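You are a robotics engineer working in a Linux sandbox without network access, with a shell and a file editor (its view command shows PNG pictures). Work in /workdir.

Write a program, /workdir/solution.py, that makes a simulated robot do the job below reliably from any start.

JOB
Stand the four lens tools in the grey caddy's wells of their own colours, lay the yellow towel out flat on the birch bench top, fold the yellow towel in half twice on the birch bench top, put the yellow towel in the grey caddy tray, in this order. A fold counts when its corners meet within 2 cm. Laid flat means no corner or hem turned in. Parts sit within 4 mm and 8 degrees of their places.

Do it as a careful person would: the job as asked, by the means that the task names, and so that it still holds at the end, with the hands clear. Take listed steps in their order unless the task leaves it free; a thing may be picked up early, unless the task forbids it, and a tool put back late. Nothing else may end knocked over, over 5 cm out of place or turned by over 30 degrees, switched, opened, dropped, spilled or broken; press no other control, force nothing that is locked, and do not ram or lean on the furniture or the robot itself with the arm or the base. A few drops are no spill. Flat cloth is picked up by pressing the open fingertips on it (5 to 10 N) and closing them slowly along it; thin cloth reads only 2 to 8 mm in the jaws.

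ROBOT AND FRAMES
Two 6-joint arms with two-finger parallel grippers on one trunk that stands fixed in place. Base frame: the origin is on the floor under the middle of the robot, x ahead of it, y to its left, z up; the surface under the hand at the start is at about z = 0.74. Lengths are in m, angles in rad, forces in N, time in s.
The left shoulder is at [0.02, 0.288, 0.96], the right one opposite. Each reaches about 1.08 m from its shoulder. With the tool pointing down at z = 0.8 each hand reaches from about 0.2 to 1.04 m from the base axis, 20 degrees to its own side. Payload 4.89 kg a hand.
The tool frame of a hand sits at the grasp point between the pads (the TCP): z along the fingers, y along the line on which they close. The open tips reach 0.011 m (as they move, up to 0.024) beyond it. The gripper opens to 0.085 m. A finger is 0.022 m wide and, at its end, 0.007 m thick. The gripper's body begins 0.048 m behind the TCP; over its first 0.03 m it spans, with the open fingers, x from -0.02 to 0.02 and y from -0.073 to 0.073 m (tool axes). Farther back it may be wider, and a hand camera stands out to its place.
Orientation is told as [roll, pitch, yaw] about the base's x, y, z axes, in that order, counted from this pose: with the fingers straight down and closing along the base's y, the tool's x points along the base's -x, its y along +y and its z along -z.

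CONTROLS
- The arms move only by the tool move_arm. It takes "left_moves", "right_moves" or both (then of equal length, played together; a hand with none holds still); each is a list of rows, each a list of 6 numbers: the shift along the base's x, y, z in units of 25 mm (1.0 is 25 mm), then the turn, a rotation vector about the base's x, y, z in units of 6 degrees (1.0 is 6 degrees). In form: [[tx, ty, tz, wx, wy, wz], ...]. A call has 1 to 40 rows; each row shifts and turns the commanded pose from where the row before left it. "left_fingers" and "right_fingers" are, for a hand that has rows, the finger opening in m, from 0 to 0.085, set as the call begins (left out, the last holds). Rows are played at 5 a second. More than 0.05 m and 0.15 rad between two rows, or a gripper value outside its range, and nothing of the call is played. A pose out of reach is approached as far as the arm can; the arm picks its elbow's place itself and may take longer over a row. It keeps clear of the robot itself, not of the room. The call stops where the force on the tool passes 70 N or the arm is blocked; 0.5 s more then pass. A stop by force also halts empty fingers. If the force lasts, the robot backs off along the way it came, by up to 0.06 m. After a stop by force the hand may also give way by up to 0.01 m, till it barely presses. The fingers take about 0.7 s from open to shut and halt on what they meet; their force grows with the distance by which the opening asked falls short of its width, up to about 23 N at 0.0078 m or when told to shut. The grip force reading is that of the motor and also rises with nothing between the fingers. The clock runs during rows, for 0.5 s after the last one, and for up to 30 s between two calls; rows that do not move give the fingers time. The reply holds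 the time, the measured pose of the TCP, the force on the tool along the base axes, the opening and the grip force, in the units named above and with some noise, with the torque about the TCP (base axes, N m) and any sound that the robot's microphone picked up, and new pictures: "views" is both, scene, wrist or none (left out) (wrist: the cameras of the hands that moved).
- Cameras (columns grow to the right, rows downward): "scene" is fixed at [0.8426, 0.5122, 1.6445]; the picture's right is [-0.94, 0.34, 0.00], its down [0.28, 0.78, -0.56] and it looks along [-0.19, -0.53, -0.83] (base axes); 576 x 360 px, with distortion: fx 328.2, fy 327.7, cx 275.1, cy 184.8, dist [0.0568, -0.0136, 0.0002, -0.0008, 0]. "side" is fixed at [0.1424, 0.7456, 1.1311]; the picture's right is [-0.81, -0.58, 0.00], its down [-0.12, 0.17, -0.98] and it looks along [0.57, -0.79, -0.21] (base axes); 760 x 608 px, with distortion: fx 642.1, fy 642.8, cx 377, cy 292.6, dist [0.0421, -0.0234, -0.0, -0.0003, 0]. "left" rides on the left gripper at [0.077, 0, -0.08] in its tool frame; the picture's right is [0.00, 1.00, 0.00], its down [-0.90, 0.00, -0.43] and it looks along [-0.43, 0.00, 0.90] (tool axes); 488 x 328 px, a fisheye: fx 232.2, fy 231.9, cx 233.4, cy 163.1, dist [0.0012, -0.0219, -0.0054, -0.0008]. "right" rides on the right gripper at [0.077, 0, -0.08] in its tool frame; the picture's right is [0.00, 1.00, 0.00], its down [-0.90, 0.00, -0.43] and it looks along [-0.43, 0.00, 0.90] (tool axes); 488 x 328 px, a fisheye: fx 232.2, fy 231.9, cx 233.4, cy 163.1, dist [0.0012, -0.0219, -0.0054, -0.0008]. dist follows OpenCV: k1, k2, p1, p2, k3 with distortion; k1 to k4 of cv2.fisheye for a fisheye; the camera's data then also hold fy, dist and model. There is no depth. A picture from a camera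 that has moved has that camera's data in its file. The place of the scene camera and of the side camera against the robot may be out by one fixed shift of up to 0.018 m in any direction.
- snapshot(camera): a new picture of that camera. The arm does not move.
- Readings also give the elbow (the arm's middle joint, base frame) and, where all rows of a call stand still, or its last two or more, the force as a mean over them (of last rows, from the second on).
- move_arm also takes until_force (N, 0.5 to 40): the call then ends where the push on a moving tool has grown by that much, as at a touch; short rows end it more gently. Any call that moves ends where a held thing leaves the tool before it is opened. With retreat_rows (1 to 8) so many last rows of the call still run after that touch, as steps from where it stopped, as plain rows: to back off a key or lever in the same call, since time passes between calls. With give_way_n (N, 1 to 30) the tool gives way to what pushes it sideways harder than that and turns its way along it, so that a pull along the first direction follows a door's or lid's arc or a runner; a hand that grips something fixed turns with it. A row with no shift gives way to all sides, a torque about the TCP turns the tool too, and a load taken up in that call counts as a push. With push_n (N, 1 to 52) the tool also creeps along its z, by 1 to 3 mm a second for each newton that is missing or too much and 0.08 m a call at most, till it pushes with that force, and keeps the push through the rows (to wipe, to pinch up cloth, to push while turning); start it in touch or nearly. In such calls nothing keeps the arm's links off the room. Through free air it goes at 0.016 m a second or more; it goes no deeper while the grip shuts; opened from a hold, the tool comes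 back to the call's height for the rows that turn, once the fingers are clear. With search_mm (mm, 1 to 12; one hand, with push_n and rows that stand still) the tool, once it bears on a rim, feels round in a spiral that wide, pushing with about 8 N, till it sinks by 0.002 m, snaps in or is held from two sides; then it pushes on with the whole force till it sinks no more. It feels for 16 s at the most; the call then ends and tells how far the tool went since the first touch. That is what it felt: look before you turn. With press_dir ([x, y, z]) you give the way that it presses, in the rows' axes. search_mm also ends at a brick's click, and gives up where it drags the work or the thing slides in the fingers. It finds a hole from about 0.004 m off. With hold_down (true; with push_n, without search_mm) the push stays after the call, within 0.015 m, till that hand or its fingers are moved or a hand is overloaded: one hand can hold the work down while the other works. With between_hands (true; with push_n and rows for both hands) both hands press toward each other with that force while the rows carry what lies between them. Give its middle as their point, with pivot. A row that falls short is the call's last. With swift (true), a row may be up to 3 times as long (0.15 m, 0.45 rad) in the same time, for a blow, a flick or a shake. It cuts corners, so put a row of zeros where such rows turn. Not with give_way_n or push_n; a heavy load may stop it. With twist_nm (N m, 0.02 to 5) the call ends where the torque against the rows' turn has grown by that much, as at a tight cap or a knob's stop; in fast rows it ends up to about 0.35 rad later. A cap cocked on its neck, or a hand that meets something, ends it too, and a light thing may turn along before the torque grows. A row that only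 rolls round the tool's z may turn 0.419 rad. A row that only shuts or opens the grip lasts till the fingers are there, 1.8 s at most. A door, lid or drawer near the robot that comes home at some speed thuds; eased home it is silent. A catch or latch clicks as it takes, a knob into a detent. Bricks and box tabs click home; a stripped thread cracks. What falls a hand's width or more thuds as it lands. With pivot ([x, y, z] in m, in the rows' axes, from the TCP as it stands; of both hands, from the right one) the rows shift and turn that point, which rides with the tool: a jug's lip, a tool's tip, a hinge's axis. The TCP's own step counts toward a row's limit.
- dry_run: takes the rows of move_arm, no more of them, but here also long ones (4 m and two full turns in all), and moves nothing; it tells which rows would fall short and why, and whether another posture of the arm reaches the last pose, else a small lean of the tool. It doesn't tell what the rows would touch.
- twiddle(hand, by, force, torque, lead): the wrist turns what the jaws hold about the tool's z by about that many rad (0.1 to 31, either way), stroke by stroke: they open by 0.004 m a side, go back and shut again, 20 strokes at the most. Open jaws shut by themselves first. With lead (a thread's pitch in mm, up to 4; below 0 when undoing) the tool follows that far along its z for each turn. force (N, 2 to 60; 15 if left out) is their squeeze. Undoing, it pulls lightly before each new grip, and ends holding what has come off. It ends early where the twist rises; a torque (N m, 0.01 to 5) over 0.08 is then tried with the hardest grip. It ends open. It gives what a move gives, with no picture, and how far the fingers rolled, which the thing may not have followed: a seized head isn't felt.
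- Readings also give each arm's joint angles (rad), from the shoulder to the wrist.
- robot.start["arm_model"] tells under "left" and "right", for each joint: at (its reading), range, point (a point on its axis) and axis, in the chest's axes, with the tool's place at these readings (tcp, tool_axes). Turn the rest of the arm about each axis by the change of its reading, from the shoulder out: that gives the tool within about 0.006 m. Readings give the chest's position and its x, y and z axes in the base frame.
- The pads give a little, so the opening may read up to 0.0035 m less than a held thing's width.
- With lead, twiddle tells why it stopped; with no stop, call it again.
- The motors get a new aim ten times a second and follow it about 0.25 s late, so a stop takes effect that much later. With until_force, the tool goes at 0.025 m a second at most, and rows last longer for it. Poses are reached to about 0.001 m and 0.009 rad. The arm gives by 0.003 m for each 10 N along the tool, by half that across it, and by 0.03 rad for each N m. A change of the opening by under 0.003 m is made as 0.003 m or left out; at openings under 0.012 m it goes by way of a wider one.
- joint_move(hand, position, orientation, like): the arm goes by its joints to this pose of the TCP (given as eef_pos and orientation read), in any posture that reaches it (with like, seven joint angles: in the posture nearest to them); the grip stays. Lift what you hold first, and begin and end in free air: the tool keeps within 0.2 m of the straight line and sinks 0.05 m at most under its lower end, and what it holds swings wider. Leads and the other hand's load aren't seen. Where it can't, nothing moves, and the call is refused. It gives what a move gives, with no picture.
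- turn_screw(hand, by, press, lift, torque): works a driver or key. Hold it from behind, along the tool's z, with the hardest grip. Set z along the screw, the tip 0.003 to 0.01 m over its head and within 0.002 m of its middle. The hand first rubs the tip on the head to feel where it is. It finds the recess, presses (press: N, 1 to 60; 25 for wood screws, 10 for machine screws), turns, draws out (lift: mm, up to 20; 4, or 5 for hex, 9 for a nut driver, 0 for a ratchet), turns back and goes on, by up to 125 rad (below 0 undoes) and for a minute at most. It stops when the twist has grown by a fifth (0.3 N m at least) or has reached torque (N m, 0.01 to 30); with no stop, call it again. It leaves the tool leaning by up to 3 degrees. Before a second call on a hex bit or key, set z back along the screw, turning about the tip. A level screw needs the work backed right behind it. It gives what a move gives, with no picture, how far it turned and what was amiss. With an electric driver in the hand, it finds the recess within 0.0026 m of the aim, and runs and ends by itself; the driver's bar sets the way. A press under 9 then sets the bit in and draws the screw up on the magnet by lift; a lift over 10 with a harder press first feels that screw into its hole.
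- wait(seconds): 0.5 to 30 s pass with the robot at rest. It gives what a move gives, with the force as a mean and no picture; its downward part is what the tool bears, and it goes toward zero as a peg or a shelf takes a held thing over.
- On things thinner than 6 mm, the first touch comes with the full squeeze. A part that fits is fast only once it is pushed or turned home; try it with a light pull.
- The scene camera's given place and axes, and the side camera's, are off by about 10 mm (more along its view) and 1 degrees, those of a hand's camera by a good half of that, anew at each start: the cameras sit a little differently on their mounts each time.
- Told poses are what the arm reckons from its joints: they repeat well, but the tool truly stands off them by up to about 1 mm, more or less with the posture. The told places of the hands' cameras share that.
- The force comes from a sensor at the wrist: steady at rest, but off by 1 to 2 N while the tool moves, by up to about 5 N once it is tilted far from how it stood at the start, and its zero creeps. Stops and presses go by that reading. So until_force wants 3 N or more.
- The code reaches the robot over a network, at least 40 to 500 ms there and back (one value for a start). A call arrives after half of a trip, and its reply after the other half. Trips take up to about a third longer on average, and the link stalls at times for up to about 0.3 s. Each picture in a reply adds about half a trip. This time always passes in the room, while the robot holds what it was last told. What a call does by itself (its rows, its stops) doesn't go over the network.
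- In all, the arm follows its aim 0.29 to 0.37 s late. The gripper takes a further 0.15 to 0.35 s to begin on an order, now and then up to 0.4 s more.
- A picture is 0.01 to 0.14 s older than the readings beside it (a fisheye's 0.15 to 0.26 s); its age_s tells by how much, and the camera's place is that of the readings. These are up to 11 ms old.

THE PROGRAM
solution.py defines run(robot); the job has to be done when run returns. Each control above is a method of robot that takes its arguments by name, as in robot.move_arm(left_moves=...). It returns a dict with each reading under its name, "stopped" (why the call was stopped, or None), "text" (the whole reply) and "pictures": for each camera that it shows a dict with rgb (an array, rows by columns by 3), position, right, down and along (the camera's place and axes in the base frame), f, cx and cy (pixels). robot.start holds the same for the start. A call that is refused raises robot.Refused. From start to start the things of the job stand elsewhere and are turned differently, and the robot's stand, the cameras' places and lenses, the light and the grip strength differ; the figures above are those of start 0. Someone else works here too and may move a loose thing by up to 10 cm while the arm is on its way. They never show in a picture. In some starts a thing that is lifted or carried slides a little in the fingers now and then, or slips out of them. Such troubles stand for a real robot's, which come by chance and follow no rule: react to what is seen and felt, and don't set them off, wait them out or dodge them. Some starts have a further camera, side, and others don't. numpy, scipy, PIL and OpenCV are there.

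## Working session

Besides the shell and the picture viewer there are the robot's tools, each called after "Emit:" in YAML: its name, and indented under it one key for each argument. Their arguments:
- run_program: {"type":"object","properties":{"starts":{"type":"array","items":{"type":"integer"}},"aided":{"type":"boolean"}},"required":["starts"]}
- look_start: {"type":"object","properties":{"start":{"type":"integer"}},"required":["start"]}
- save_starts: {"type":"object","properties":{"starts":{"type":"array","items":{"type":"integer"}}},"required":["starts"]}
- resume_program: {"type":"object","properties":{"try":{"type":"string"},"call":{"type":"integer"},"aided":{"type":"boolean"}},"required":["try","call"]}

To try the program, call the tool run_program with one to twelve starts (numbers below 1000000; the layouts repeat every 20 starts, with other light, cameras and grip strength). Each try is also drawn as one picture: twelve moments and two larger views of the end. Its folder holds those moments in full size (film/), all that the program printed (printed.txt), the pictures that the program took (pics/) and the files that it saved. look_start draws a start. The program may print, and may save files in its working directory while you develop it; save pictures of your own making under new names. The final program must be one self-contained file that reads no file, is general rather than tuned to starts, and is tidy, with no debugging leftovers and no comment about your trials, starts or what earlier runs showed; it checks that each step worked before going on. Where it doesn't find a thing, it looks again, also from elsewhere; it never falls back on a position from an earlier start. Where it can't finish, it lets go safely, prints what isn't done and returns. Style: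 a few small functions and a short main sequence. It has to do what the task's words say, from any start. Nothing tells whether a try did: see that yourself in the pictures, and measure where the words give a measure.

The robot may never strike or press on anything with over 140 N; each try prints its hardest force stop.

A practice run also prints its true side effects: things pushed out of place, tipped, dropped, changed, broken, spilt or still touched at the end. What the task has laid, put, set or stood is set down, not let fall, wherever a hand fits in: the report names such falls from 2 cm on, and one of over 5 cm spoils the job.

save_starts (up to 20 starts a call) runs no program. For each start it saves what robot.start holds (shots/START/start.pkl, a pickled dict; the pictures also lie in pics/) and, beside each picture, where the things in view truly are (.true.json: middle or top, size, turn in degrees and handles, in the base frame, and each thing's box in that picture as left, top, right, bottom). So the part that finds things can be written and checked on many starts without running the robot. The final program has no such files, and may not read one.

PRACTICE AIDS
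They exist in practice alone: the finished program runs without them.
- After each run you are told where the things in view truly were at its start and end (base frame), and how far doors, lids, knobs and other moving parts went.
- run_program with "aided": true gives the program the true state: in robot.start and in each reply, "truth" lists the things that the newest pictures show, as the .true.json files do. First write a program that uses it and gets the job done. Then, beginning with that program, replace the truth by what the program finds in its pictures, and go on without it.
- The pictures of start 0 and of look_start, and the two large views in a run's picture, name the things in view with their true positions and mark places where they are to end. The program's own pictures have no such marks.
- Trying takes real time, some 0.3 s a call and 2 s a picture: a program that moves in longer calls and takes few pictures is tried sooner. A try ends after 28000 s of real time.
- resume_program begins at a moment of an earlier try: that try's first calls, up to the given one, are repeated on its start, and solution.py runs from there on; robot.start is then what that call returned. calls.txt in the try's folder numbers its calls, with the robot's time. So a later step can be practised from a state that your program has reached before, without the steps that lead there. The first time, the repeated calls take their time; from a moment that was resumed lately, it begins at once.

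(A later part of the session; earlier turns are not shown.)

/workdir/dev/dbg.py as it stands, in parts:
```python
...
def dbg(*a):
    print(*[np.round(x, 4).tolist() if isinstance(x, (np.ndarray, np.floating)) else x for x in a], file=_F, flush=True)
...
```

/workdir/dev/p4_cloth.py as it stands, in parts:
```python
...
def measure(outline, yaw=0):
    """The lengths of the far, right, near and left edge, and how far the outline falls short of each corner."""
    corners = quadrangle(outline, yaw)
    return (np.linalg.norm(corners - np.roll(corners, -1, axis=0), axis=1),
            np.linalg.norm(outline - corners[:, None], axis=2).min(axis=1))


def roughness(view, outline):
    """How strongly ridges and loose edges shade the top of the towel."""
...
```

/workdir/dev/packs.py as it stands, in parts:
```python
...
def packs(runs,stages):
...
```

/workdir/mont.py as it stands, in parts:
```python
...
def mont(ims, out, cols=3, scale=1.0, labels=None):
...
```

```bash
cd /workdir/dev; cat > tw.py <<'E'
import sys,re,glob,ast,numpy as np
out=[]
for r in '049,050,053,054,055'.split(','):
  for run in sorted(glob.glob('../runs/%s_start*'%r),key=lambda r:int(r.split('start')[-1])):
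    L=open(run+'/dbg.txt').read().split('\n')
    for j,l in enumerate(L):
        if l.startswith('REPORT tray') and any(x.startswith('REPORT slant') for x in L[max(0,j-45):j]) and not any(x.startswith('REPORT tray') for x in L[max(0,j-12):j]):
            i=max(k for k in range(j) if L[k].startswith('REPORT slant'))
            calls=[x for x in L[i:j] if x.startswith('#')]
            ws=[re.search(r'w(0\.\d+)/(\d+)',c).groups() for c in calls]
            F=[re.search(r'F(\[[^\]]*\])',c).group(1) for c in calls]
            push=[x for x in L[:i] if x.startswith('REPORT push')][-1].split()[2:]
            f2=[x for x in L[:i] if x.startswith('FOLD2')][-1]
            g=ast.literal_eval(l[l.index("('TRUE'"):]); g2=ast.literal_eval(f2[f2.index("('TRUE'"):f2.index(')')+1])
            out.append((g[1][-1],'%s %s g%2d (F2 %2d top %.3f) slant %s push %s w %s F %s'%(r,run.split('start')[-1],g[1][-1],g2[1][-1],g2[2],L[i].split()[-1],push,' '.join('%4.1f'%(1000*float(w)) for w,_ in ws[4:11]),F[4])))
for _,s in sorted(out): print(s)
E
python3 tw.py
```

```text
Traceback (most recent call last):
  File "/workdir/dev/tw.py", line 14, in <module>
    g=ast.literal_eval(l[l.index("('TRUE'"):]); g2=ast.literal_eval(f2[f2.index("('TRUE'"):f2.index(')')+1])
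                         ~~~~~~~^^^^^^^^^^^
ValueError: substring not found
```

```bash
cd /workdir/dev; sed -i "s/^            g=ast.literal_eval(l\[l/            if \"('TRUE'\" not in l or \"('TRUE'\" not in f2: continue\n            g=ast.literal_eval(l[l/" tw.py; sed -i "s/'049,050,053,054,055'/'050,053,054,055'/" tw.py; python3 tw.py; awk '/^REPORT slant/{c++} c==2' ../runs/055_start195/dbg.txt | cut -c1-210 | head -24
```

```text
055 192 g 6 (F2 11 top 0.758) slant 58 push ['0.001', '-0.0211'] w  5.6  4.3  4.3  4.3  4.3  4.3  4.3 F [-6.4, -1.8, 0.6]
055 194 g 6 (F2 13 top 0.758) slant 58 push ['0.0014', '-0.017'] w  4.9  4.3  4.3  4.3  4.3  4.3  4.3 F [1.8, -0.3, -0.2]
050 135 g 7 (F2 14 top 0.757) slant 58 push ['0.003', '-0.0261'] w  4.1  3.6  3.6  3.6  3.6  3.6  3.6 F [0.4, 3.4, 0.4]
054 174 g 7 (F2  8 top 0.757) slant 58 push ['0.0029', '-0.0206'] w  6.8  6.5  6.5  6.5  6.1  6.1  6.1 F [0.6, 0.0, 0.5]
054 178 g 7 (F2 30 top 0.766) slant 38 push ['0.0069', '-0.0272'] w  5.3  4.4  4.4  4.4  4.4  4.4  4.4 F [-1.0, 0.4, 2.1]
055 194 g 7 (F2 17 top 0.759) slant 58 push ['0.0003', '-0.0195'] w  4.9  4.3  4.1  4.1  4.1  4.1  4.1 F [-4.5, 0.4, 0.5]
050 143 g 8 (F2 13 top 0.761) slant 58 push ['-0.0002', '-0.0222'] w  6.1  6.1  5.8  5.8  5.8  5.8  5.8 F [2.1, -0.2, -0.8]
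055 191 g 8 (F2 17 top 0.763) slant 58 push ['-0.0', '-0.0203'] w  4.8  4.5  4.5  4.5  4.5  4.5  4.5 F [0.0, 0.3, -0.4]
055 197 g 8 (F2 21 top 0.760) slant 58 push ['-0.0003', '-0.0174'] w  8.1  5.7  5.1  5.1  5.1  5.1  5.1 F [-0.1, 0.1, -0.5]
055 190 g 9 (F2 27 top 0.759) slant 46 push ['0.0075', '-0.0278'] w  4.8  4.4  4.4  4.4  4.4  4.4  4.4 F [-0.9, 3.0, 2.4]
055 191 g 9 (F2 15 top 0.759) slant 58 push ['-0.0013', '-0.0197'] w  4.8  3.8  3.8  3.8  3.8  3.8  3.8 F [-6.9, 1.2, -0.5]
055 196 g 9 (F2 20 top 0.758) slant 58 push ['0.002', '-0.0199'] w  5.3  4.8  4.8  4.8  4.8  4.4  4.4 F [-2.0, 3.2, -0.7]
055 200 g 9 (F2  7 top 0.758) slant 58 push ['-0.0024', '-0.0183'] w  5.2  4.4  4.4  4.4  4.4  4.4  4.4 F [-0.3, 1.4, -1.5]
050 147 g10 (F2  8 top 0.756) slant 58 push ['0.0021', '-0.0215'] w 13.2 13.7 13.7 13.2  3.6  3.6  3.6 F [0.3, -1.6, 0.2]
054 177 g10 (F2 10 top 0.762) slant 58 push ['-0.003', '-0.0219'] w  4.6  4.2  4.2  4.2  4.2  4.2  4.2 F [0.9, 2.1, 1.4]
055 197 g10 (F2 16 top 0.759) slant 58 push ['-0.0001', '-0.0194'] w  6.7  4.3  4.3  4.3  4.3  4.3  4.3 F [-1.4, -0.1, -0.4]
055 200 g10 (F2 13 top 0.756) slant 58 push ['-0.0023', '-0.0182'] w  5.2  4.4  4.0  4.0  4.0  4.0  4.0 F [-0.3, 1.6, -1.9]
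050 142 g11 (F2 14 top 0.759) slant 42 push ['0.0017', '-0.023'] w  7.1  6.9  6.9  6.9  6.4  6.4  6.4 F [-1.0, -1.0, 2.7]
054 171 g12 (F2  8 top 0.757) slant 58 push ['0.0007', '-0.0249'] w  4.4  4.1  4.1  4.1  4.1  4.1  4.1 F [1.1, 0.9, 0.3]
054 172 g12 (F2 14 top 0.765) slant 58 push ['0.0031', '-0.0255'] w  7.9  3.6  3.6  3.6  3.6  3.6  3.6 F [2.0, -0.2, 2.7]
054 173 g12 (F2 30 top 0.769) slant 58 push ['0.0011', '-0.023'] w  4.4  4.4  4.4  4.0  4.0  4.0  4.0 F [-1.6, 1.1, -0.7]
054 176 g12 (F2  9 top 0.756) slant 58 push ['-0.0013', '-0.0184'] w  7.6  6.8  6.8  6.8  6.4  6.4  6.4 F [1.0, -0.1, 0.5]
050 133 g13 (F2  7 top 0.757) slant 58 push ['-0.0044', '-0.0166'] w  4.8  4.3  4.3  4.3  4.3  4.3  4.3 F [1.3, 0.0, 1.7]
053 134 g13 (F2  9 top 0.756) slant 58 push ['-0.0025', '-0.0203'] w  6.8  6.4  6.0  6.0  6.0  6.0  6.0 F [-0.9, -0.6, 2.8]
050 140 g14 (F2 12 top 0.754) slant 58 push ['0.0005', '-0.0193'] w  6.5  6.5  6.1  6.1  6.1  6.1  6.1 F [1.0, -1.9, 2.9]
050 145 g14 (F2 12 top 0.758) slant 38 push ['0.0017', '-0.0234'] w  6.0  5.5  5.5  5.5  5.5  5.3  5.3 F [3.2, 0.3, 8.0]
053 141 g15 (F2 11 top 0.755) slant 58 push ['-0.0015', '-0.0184'] w  7.3  6.4  6.4  6.4  5.9  5.9  5.9 F [1.8, -1.0, 0.6]
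050 131 g16 (F2 16 top 0.756) slant 58 push ['-0.0009', '-0.0213'] w  6.4  6.1  5.6  5.6  5.6  5.6  5.6 F [0.7, -1.4, 2.5]
053 146 g16 (F2 18 top 0.757) slant 38 push ['0.003', '-0.0273'] w  6.5  6.0  6.0  6.0  5.6  5.6  5.6 F [1.5, 1.3, 2.9]
055 198 g16 (F2 23 top 0.760) slant 35 push ['0.0013', '-0.0224'] w 10.0  6.8  6.4  6.4  6.4  6.4  6.4 F [0.4, -1.1, 2.2]
055 190 g17 (F2 17 top 0.759) slant 42 push ['0.0006', '-0.022'] w  6.3  6.3  6.1  6.1  6.1  6.1  6.1 F [-0.6, 2.9, 3.8]
054 175 g18 (F2  8 top 0.755) slant 58 push ['0.002', '-0.0188'] w  3.2  3.2  3.2  3.2  3.2  3.2  3.2 F [0.4, -0.3, 2.2]
055 196 g18 (F2 22 top 0.757) slant 58 push ['0.0087', '-0.0179'] w 11.2 10.9 10.4 10.0  5.3  5.3  5.3 F [-0.9, 2.8, 0.0]
050 150 g19 (F2 13 top 0.756) slant 46 push ['-0.0015', '-0.022'] w  6.8  6.5  6.0  6.0  6.0  5.7  5.7 F [-0.3, 0.2, 2.7]
055 199 g21 (F2 15 top 0.759) slant 58 push ['0.0039', '-0.0256'] w  3.6  3.6  3.6  3.6  3.6  3.6  3.6 F [0.6, -0.5, 0.7]
053 167 g22 (F2 11 top 0.755) slant 58 push ['0.0019', '-0.0212'] w 13.2 12.0 12.0 11.5  3.2  3.2  3.2 F [0.4, -0.8, 0.0]
054 179 g24 (F2 15 top 0.756) slant 58 push ['-0.002', '-0.0219'] w 13.2 12.7 12.7 12.7  3.2  3.2  3.2 F [0.6, 0.3, -0.6]
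053 132 g26 (F2 10 top 0.757) slant 58 push ['0.0022', '-0.0212'] w 14.5 13.6 12.4 12.4 10.9  3.6  3.6 F [-0.1, 0.9, -1.1]
055 195 g27 (F2 10 top 0.760) slant 58 push ['0.0032', '-0.0258'] w  4.1  4.1  4.1  4.1  3.5  3.5  3.5 F [-0.3, 1.3, 1.5]
053 144 g28 (F2 28 top 0.763) slant 58 push ['-0.0004', '-0.0232'] w  6.7  6.4  6.1  6.1  6.1  6.1  6.1 F [-2.5, 1.4, 4.0]
054 170 g28 (F2 19 top 0.760) slant 46 push ['-0.0008', '-0.0239'] w 13.2  3.6  3.6  3.6  3.6  3.6  3.6 F [1.7, -1.1, -1.2]
055 201 g29 (F2 11 top 0.765) slant 58 push ['-0.004', '-0.0195'] w  4.4  4.4  4.0  4.0  4.0  4.0  4.0 F [0.6, -2.8, -1.0]
055 199 g35 (F2  9 top 0.763) slant 58 push ['0.0028', '-0.0211'] w  9.2  9.2  9.2  9.2  8.9  3.2  3.2 F [0.9, 0.0, 1.6]
054 188 g39 (F2  9 top 0.759) slant 58 push ['0.0051', '-0.0252'] w  3.9  3.9  3.9  3.5  3.9  3.9  3.9 F [-0.5, 1.4, 0.3]
053 162 g41 (F2 11 top 0.755) slant 42 push ['-0.0047', '-0.0152'] w  7.2  6.8  6.5  6.1  6.1  5.1  5.1 F [0.1, 0.2, 2.5]
053 157 g56 (F2 12 top 0.758) slant 58 push ['-0.0024', '-0.0135'] w  3.3  3.3  3.3  3.3  3.3  3.3  3.3 F [-0.3, -1.1, 2.4]
REPORT slant 58
#202 t=534.1 r=1853 6 R [0.4716, 0.1634, 0.7246] [-59, -9, 104] F[-0.7, 1.0, 0.6] w0.0853/0 {}
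#203 t=537.1 r=1860 5 R [0.5212, 0.1635, 0.7241] [-59, -9, 104] F[-0.8, 1.4, 0.2] w0.0853/0 {'until_force': 5}
#204 t=538.7 r=1869 3 R [0.5068, 0.1622, 0.7413] [-59, -8, 103] F[-0.2, 0.8, 0.4] w0.0551/0 {'right_fingers': 0.055}
#205 t=540.2 r=1882 3 R [0.4957, 0.1606, 0.7546] [-59, -8, 104] F[-0.3, 0.8, 0.6] w0.0281/0 {'right_fingers': 0.028}
#206 t=542.3 r=1901 5 R [0.4879, 0.1595, 0.7605] [-59, -8, 104] F[-0.3, 1.3, 1.5] w0.0041/26 {'right_fingers': 0.0}
#207 t=544.5 r=1931 6 R [0.4544, 0.1602, 0.8123] [-10, -16, 92] F[-0.3, 0.7, -0.6] w0.0041/26 {}
#208 t=547.1 r=1963 8 R [0.6136, 0.1604, 0.8171] [16, -16, 86] F[-0.7, 0.4, -0.3] w0.0041/26 {}
#209 t=549.3 r=1986 6 R [0.7212, 0.1384, 0.8169] [16, -15, 56] F[-1.0, 0.4, -0.4] w0.0041/26 {}
#210 t=551.5 r=2004 6 R [0.7919, 0.0535, 0.8224] [20, -15, 10] F[-1.5, 1.0, 0.0] w0.0035/26 {}
#211 t=553.7 r=2020 6 R [0.7917, -0.0567, 0.8209] [26, -14, -6] F[-0.5, 0.7, -0.4] w0.0035/26 {}
#212 t=555.6 r=2037 5 R [0.7927, -0.1366, 0.8109] [26, -14, -6] F[-1.2, 0.6, -0.3] w0.0035/26 {}
#213 t=557.4 r=2056 4 R [0.7916, -0.2004, 0.7825] [32, -14, -8] F[-0.9, 2.0, 0.6] w0.0035/26 {}
#214 t=559.1 r=2069 1 R [0.7917, -0.2004, 0.7825] [31, -14, -8] F[-0.6, 1.2, 0.1] w0.0348/0 {'right_fingers': 0.035}
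#215 t=561.3 r=2081 6 R [0.7696, -0.2393, 0.848] [32, -14, -8] F[-1.1, 1.2, -0.2] w0.0348/0 {}
#216 t=563.7 r=2086 7 R [0.8428, -0.1468, 0.9786] [0, 9, 0] F[0.1, 0.4, -0.5] w0.0847/0 {'views': 'wrist', 'right_fingers': 0.085}
      towel [[0.875, -0.07, 0.747], [0.877, -0.072, 0.747], [0.881, -0.074, 0.747], [0.884, -0.095, 0.745]] 0.772 0.26
REPORT tray [-0.08, -0.0857] [0.0828, 0.0786] ('TRUE', [3, 4, 7, 21, 24, 27], 0.772)
FOLD2 [0.1604, 0.1492, 0.1583, 0.1637] [0.0073, 0.0011, 0.0044, 0.0027] ('TRUE', [3, 4, 7, 21, 24, 27], 0.772) [0] {}
#217 t=565.9 r=2089 5 R [0.8521, -0.0532, 0.8143] [0, 0, 0] F[-0.2, 0.4, 0.3] w0.0000/19 {'right_fingers': 0.0}
#218 t=569.0 r=2096 7 R [0.8525, -0.0538, 0.7685] [0, 0, 0] F[-0.7, -0.2, 1.4] w0.0000/19 {'until_force': 4} stopped in row 7 (right hand): the force on the tool changed by as much as was asked; the commanded p
#219 t=570.6 r=2106 3 R [0.8524, -0.0735, 0.7684] [1, -1, 0] F[-1.3, 4.2, 4.1] w0.0000/19 {'push_n': 3, 'press_dir': [0, 0, -1]}
#220 t=572.1 r=2117 3 R [0.852, -0.0659, 0.8272] [0, 0, 0] F[-0.2, 0.4, -0.1] w0.0000/18 {}
#221 t=574.4 r=2122 6 R [0.8425, -0.1467, 0.9779] [0, 9, 0] F[-0.3, 0.0, -0.7] w0.0853/0 {'views': 'wrist', 'right_fingers': 0.085}
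```

```bash
cd /workdir/dev; cat > wv.py <<'E'
import sys; sys.argv=['x']
exec(open('rounds.py').read().split("def panels")[0])
ims=[];lab=[]
for s,n in ((188,325),(179,172),(170,243),(175,None),(174,166),(171,None)):
    L=[e for e in pickle.load(open('../runs/054_start%d/log.pkl'%s,'rb')) if e['tag']=='pic' and 'right' in e['st']['pictures']]
    if n is None: n=[e['n'] for e in L if 'left' not in e['st']['pictures'] and e['st']['right_gripper_width']<0.015 and e['st']['right_orientation'][0]<-0.6][0]
    for k in range(n-3,n+2):
        e=[e for e in L if e['n']==k][0]
        ims.append(np.ascontiguousarray(e['st']['pictures']['right']['rgb'][20:300,50:420,::-1])); lab.append('%d #%d w%.1f'%(s,k,1000*e['st']['right_gripper_width']))
mont(ims,'/tmp/a.png',5,1.0,lab)
E
python3 wv.py
```

```text
(no output)
```

View /tmp/a.png

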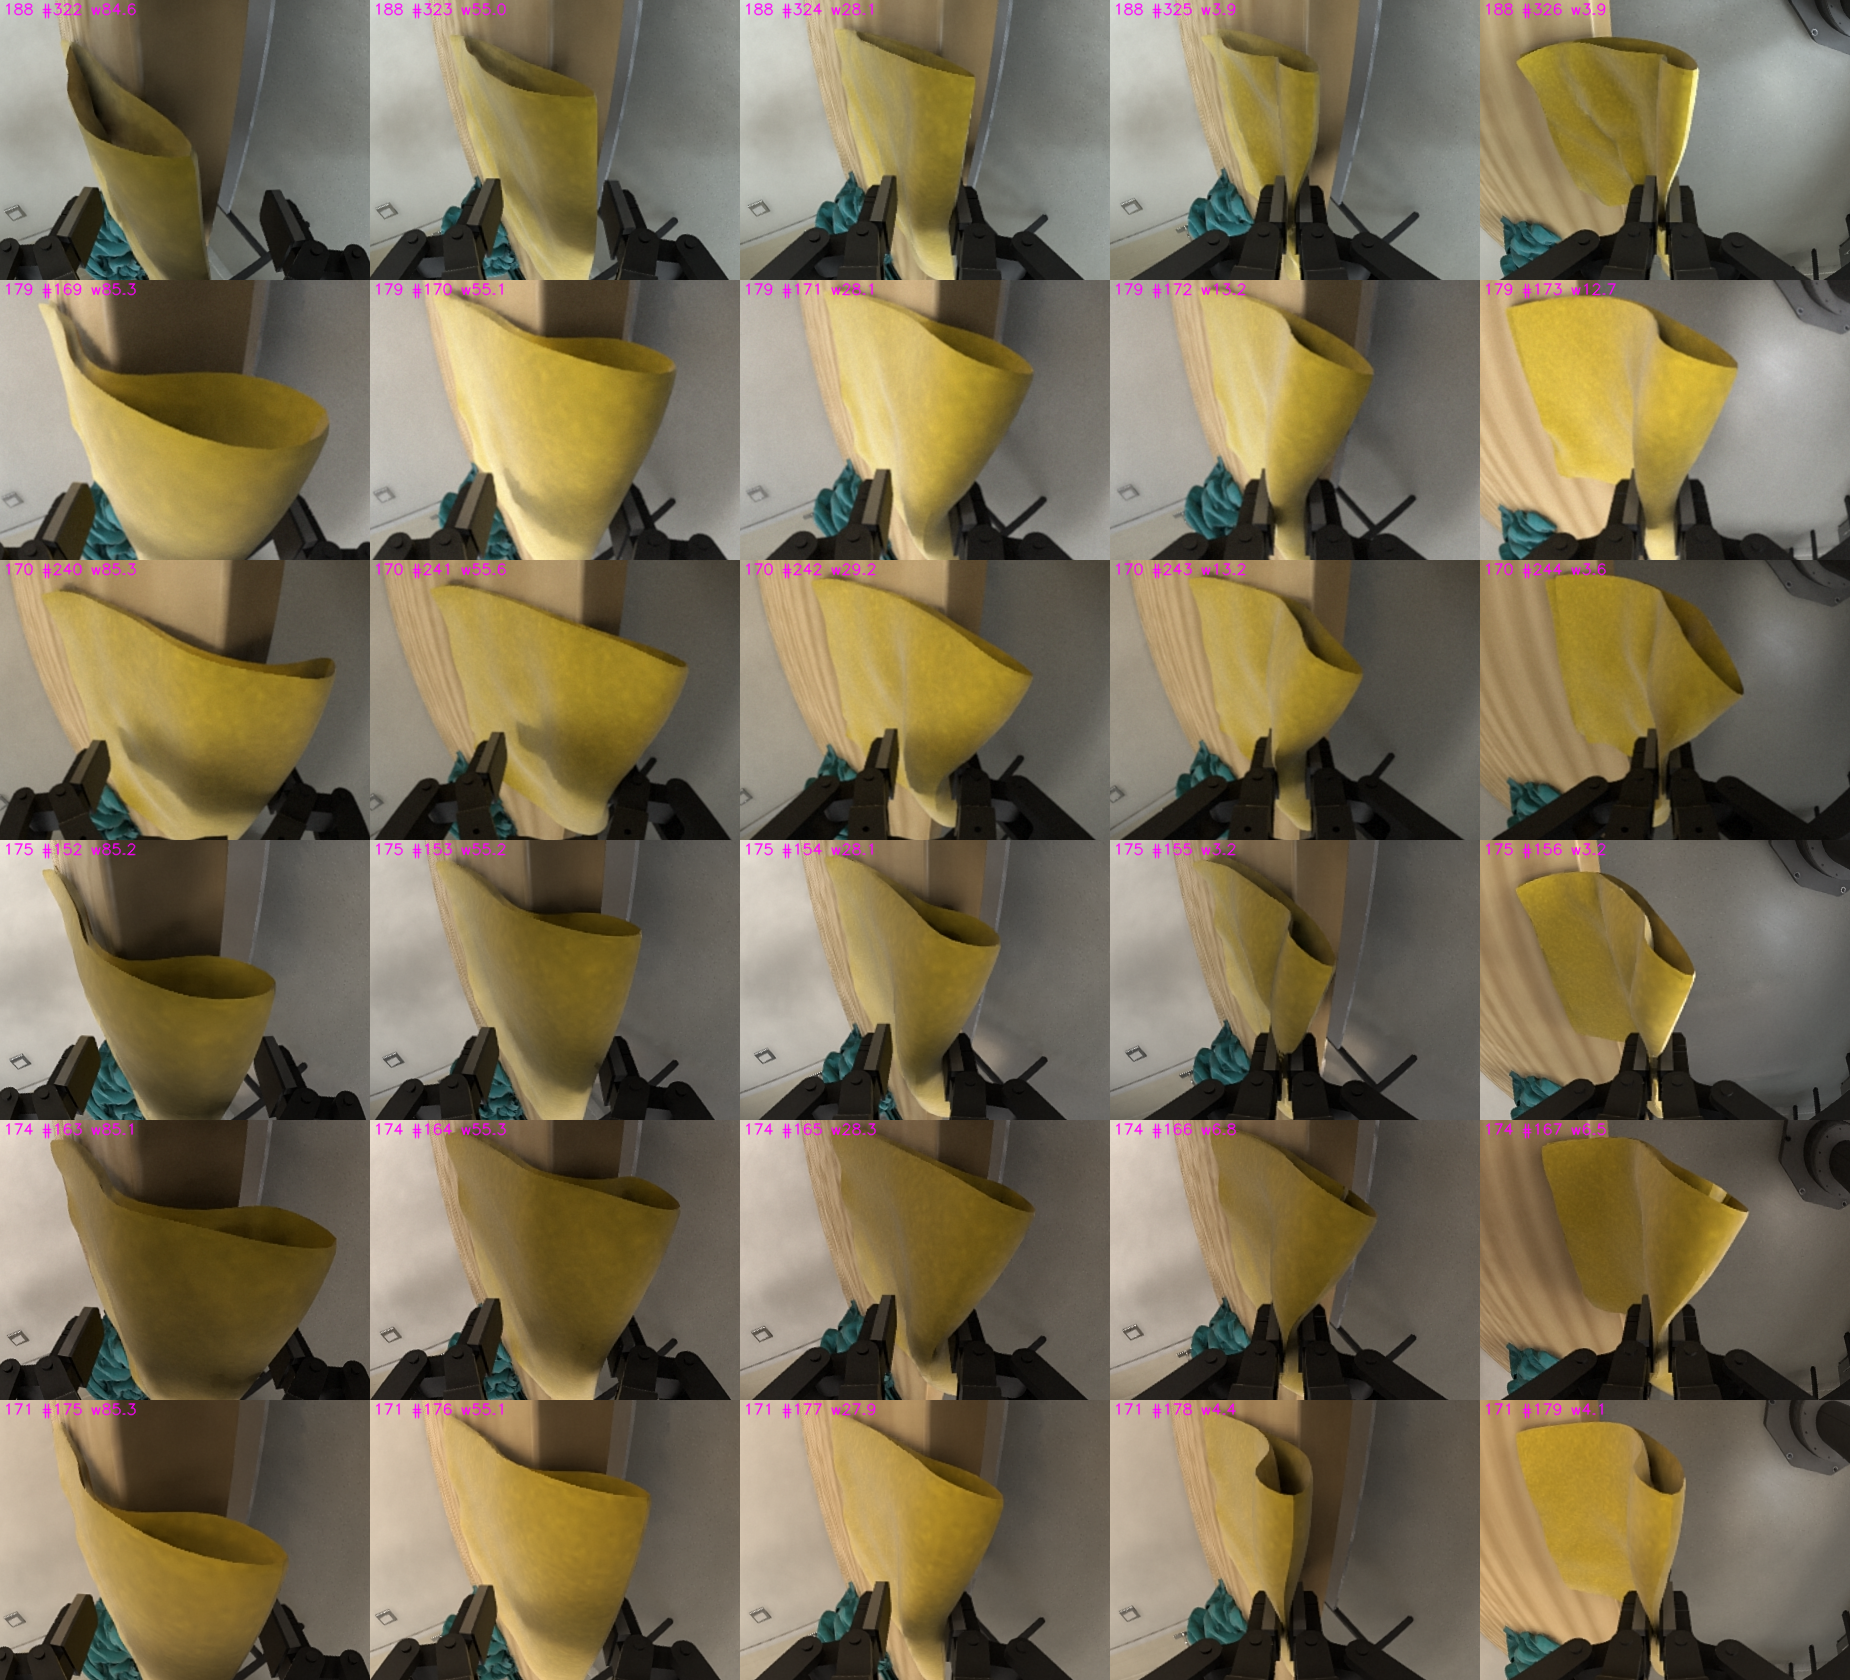

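```bash
cd /workdir/dev; cat > ts.py <<'E'
import sys; A=sys.argv; sys.argv=['x']
exec(open('rounds.py').read().split("def panels")[0])
for r in A[1].split(','):
  for run in sorted(glob.glob('../runs/%s_start*'%r),key=lambda r:int(r.split('start')[-1])):
    try: L=pickle.load(open(run+'/log.pkl','rb'))
    except Exception: continue
    prev=None; first=None
    for e in L:
        if e['tag']=='pic':
            t=next((t for t in e['st'].get('truth') or [] if t['name']=='teal t-shirt'),None)
            if t:
                c=np.array(t['own_corners']); m=np.array(t.get('middle') or t.get('top'))
                if first is None: first=m
                if prev is not None and (abs(c-prev[0]).max()>0.025 or abs(m-prev[1]).max()>0.005): print(r,run.split('start')[-1],'#%d-%d'%(prev[2],e['n']),'corner',abs(c-prev[0]).max().round(3),'middle',(m-first).round(3))
                prev=(c,m,e['n'])
E
python3 ts.py 049,050,053,054,055; cat > tv.py <<'E'
import sys; sys.argv=['x']
exec(open('packs.py').read().split("if __name__")[0])
rows=[];prev=None
for s,e,v,c,g in packs('049,050,053,054,055',[2,3]):
    if e['stage']==3 and prev==2:
        sd,gp=measure(e['outline']); o=e['outline']
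        rows.append((g,s,(1000*sd).round().astype(int).tolist(),round(1000*(sd[0]-sd[1])),round(1000*(sd[0]+sd[2]-sd[1]-sd[3])),round(1000*np.ptp(o[:,1])),(1000*gp).round().astype(int).tolist(),round(roughness(v,o),3)))
    prev=e['stage']
for r in sorted(rows): print(*r)
E
python3 tv.py
```

```text
6 192 [154, 161, 152, 156] -7 -11 158 [1, 2, 1, 2] 0.025
6 194 [152, 159, 157, 157] -7 -7 159 [4, 1, 2, 3] 0.019
7 135 [161, 158, 162, 158] 3 7 163 [4, 4, 1, 4] 0.018
7 174 [156, 158, 152, 160] -2 -10 159 [4, 3, 1, 4] 0.032
7 178 [159, 158, 158, 159] 1 0 162 [4, 6, 1, 5] 0.015
7 194 [154, 158, 144, 158] -4 -18 155 [3, 2, 1, 3] 0.057
8 111 [161, 157, 160, 159] 4 4 162 [3, 3, 2, 4] 0.015
8 127 [156, 156, 155, 161] -1 -7 161 [4, 2, 0, 7] 0.023
8 143 [159, 156, 152, 160] 3 -5 162 [4, 1, 2, 6] 0.03
8 191 [157, 158, 154, 157] 0 -4 161 [3, 3, 1, 3] 0.021
8 197 [156, 156, 160, 162] 0 -2 168 [4, 2, 1, 9] 0.019
9 190 [161, 160, 159, 163] 1 -2 165 [3, 6, 1, 8] 0.017
9 191 [158, 159, 152, 154] -1 -4 161 [2, 3, 0, 3] 0.022
9 196 [156, 158, 151, 160] -2 -11 158 [3, 3, 1, 3] 0.026
9 200 [155, 159, 151, 157] -4 -10 161 [1, 2, 1, 2] 0.026
10 147 [160, 154, 157, 161] 6 2 164 [3, 1, 0, 7] 0.018
10 177 [146, 157, 154, 156] -11 -13 156 [2, 1, 2, 3] 0.043
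10 197 [152, 159, 151, 157] -6 -12 158 [3, 2, 1, 3] 0.028
10 200 [153, 156, 140, 158] -3 -21 157 [3, 2, 3, 2] 0.05
11 142 [155, 156, 151, 162] -2 -13 162 [7, 1, 1, 9] 0.036
12 112 [153, 162, 152, 160] -9 -17 160 [3, 2, 0, 5] 0.023
12 128 [155, 157, 150, 159] -2 -11 159 [3, 1, 1, 6] 0.024
12 171 [159, 157, 161, 157] 2 6 164 [2, 1, 2, 4] 0.014
12 172 [158, 156, 161, 158] 1 4 165 [3, 2, 3, 3] 0.013
12 173 [160, 157, 160, 157] 2 6 167 [2, 3, 2, 3] 0.011
12 176 [161, 157, 155, 157] 4 1 162 [5, 1, 1, 4] 0.021
13 114 [157, 158, 147, 160] -1 -15 161 [5, 1, 2, 5] 0.055
13 133 [157, 158, 154, 156] -1 -3 162 [2, 1, 1, 4] 0.015
13 134 [155, 157, 154, 160] -2 -7 164 [5, 1, 2, 8] 0.047
14 116 [158, 156, 157, 157] 2 2 164 [8, 1, 2, 7] 0.019
14 140 [156, 157, 144, 157] -1 -13 160 [4, 1, 3, 4] 0.064
14 145 [160, 157, 156, 158] 3 2 170 [3, 1, 1, 6] 0.02
15 141 [156, 159, 152, 156] -3 -7 160 [4, 1, 1, 5] 0.063
16 125 [158, 157, 160, 159] 1 3 166 [5, 1, 1, 7] 0.016
16 131 [161, 160, 154, 158] 1 -3 162 [4, 2, 2, 5] 0.024
16 146 [157, 155, 156, 159] 2 -2 160 [8, 1, 0, 6] 0.018
16 198 [158, 156, 160, 161] 2 2 167 [4, 0, 1, 9] 0.02
17 190 [157, 157, 151, 157] 0 -6 166 [8, 1, 3, 5] 0.041
18 175 [159, 154, 161, 162] 5 4 163 [4, 3, 2, 5] 0.021
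18 196 [161, 153, 154, 160] 8 2 162 [6, 2, 1, 2] 0.03
19 150 [161, 157, 152, 155] 5 2 161 [4, 2, 2, 4] 0.04
21 199 [159, 152, 159, 160] 8 7 175 [5, 1, 2, 4] 0.016
22 167 [164, 154, 158, 159] 10 10 166 [5, 3, 1, 3] 0.014
23 113 [162, 153, 161, 160] 9 10 165 [6, 2, 1, 6] 0.017
23 126 [160, 155, 168, 163] 5 9 170 [6, 1, 1, 10] 0.03
24 179 [161, 152, 160, 162] 9 7 166 [4, 3, 1, 5] 0.014
26 132 [166, 155, 156, 159] 11 7 168 [7, 4, 2, 2] 0.023
27 195 [160, 149, 158, 164] 11 6 164 [7, 1, 4, 3] 0.015
28 144 [155, 159, 153, 159] -4 -11 165 [9, 2, 1, 7] 0.058
28 170 [169, 151, 156, 158] 18 15 168 [7, 5, 2, 5] 0.016
29 201 [168, 160, 146, 157] 9 -2 166 [2, 9, 1, 3] 0.037
35 199 [167, 157, 157, 157] 10 10 171 [6, 12, 1, 9] 0.019
39 188 [170, 157, 155, 164] 13 4 182 [10, 7, 1, 4] 0.022
41 162 [170, 159, 137, 157] 11 -9 169 [6, 8, 2, 3] 0.053
56 157 [179, 157, 152, 156] 21 17 191 [10, 11, 5, 5] 0.037Traceback (most recent call last):
  File "/workdir/dev/ts.py", line 14, in <module>
    if prev is not None and (abs(c-prev[0]).max()>0.025 or abs(m-prev[1]).max()>0.005): print(r,run.split('start')[-1],'#%d-%d'%(prev[2],e['n']),'corner',abs(c-prev[0]).max().round(3),'middle',(m-first).round(3))
                                                               ~^~~~~~~~
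TypeError: unsupported operand type(s) for -: 'NoneType' and 'NoneType'
```

```bash
cd /workdir/dev; ls; wc -l p1_core.py p2_rig.py p3_tools.py p4_cloth.py e9.py; cat mk.sh; cat e9.py
```

```text
base.py
body.py
c1.py
c2.py
c3.py
c4.py
c5.py
cal.py
cal2.py
cl.py
cstat.py
curl.py
dbg.py
de.py
dr.py
e1.py
e2.py
e3.py
e4.py
e5.py
e6.py
e7.py
e8.py
e9.py
ear2.py
ears.py
f1.py
f2.py
fe.py
fl.py
folds.py
gaps.py
ik.py
inhand.py
last.sh
mk.sh
mock.py
old
ov.sh
p1_core.py
p2_rig.py
p3_tools.py
p4_cloth.py
packs.py
pf.py
pics.py
pin.py
pk.py
pl.py
pr.py
pstat.py
pt.py
pu.py
pv.py
queue.txt
rg.py
rounds.py
rstat.py
seq.py
show.py
sk.py
st.py
strips.py
t1.py
t2.py
t3.py
tens.py
tr.py
tr2.py
tr3.py
ts.py
tv.py
tw.py
vf.py
vg.py
ws.py
wstat.py
wv.py
x1.py
x2.py
x3.py
x4.py
x5.py
x6.py
x7.py
x8.py
x9.py
xa.py
xb.py
xc.py
xd.py
zoom.py
  185 p1_core.py
  113 p2_rig.py
  338 p3_tools.py
  688 p4_cloth.py
   16 e9.py
 1340 total
#!/bin/bash
cd /workdir/dev; cat p1_core.py p2_rig.py p3_tools.py p4_cloth.py "$@" dbg.py > ../solution.py; python3 -m pyflakes ../solution.py 2>/dev/null || python3 -m py_compile ../solution.py


PARAMS, PATIENCE = {}, 900
WATCH = set()
def spread(folds):
    t = _Spy.it.truth.get("yellow towel")
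    if not t: return None
    c = np.array(t["own_corners"]); d = sorted(round(1000 * np.linalg.norm(a - b)) for a, b in itertools.combinations(c, 2))
    return "TRUE", (d[:2] if folds == 1 else d), t["top_z"]
_put = put_in_tray
def put_in_tray(rig, bench, outline):
    out = _put(rig, bench, outline)
    if out is not None and rig.state["t"] < 520 and not PARAMS:
        PARAMS["forced"] = 1; dbg("FORCED REDO")
        return None
    return out
```

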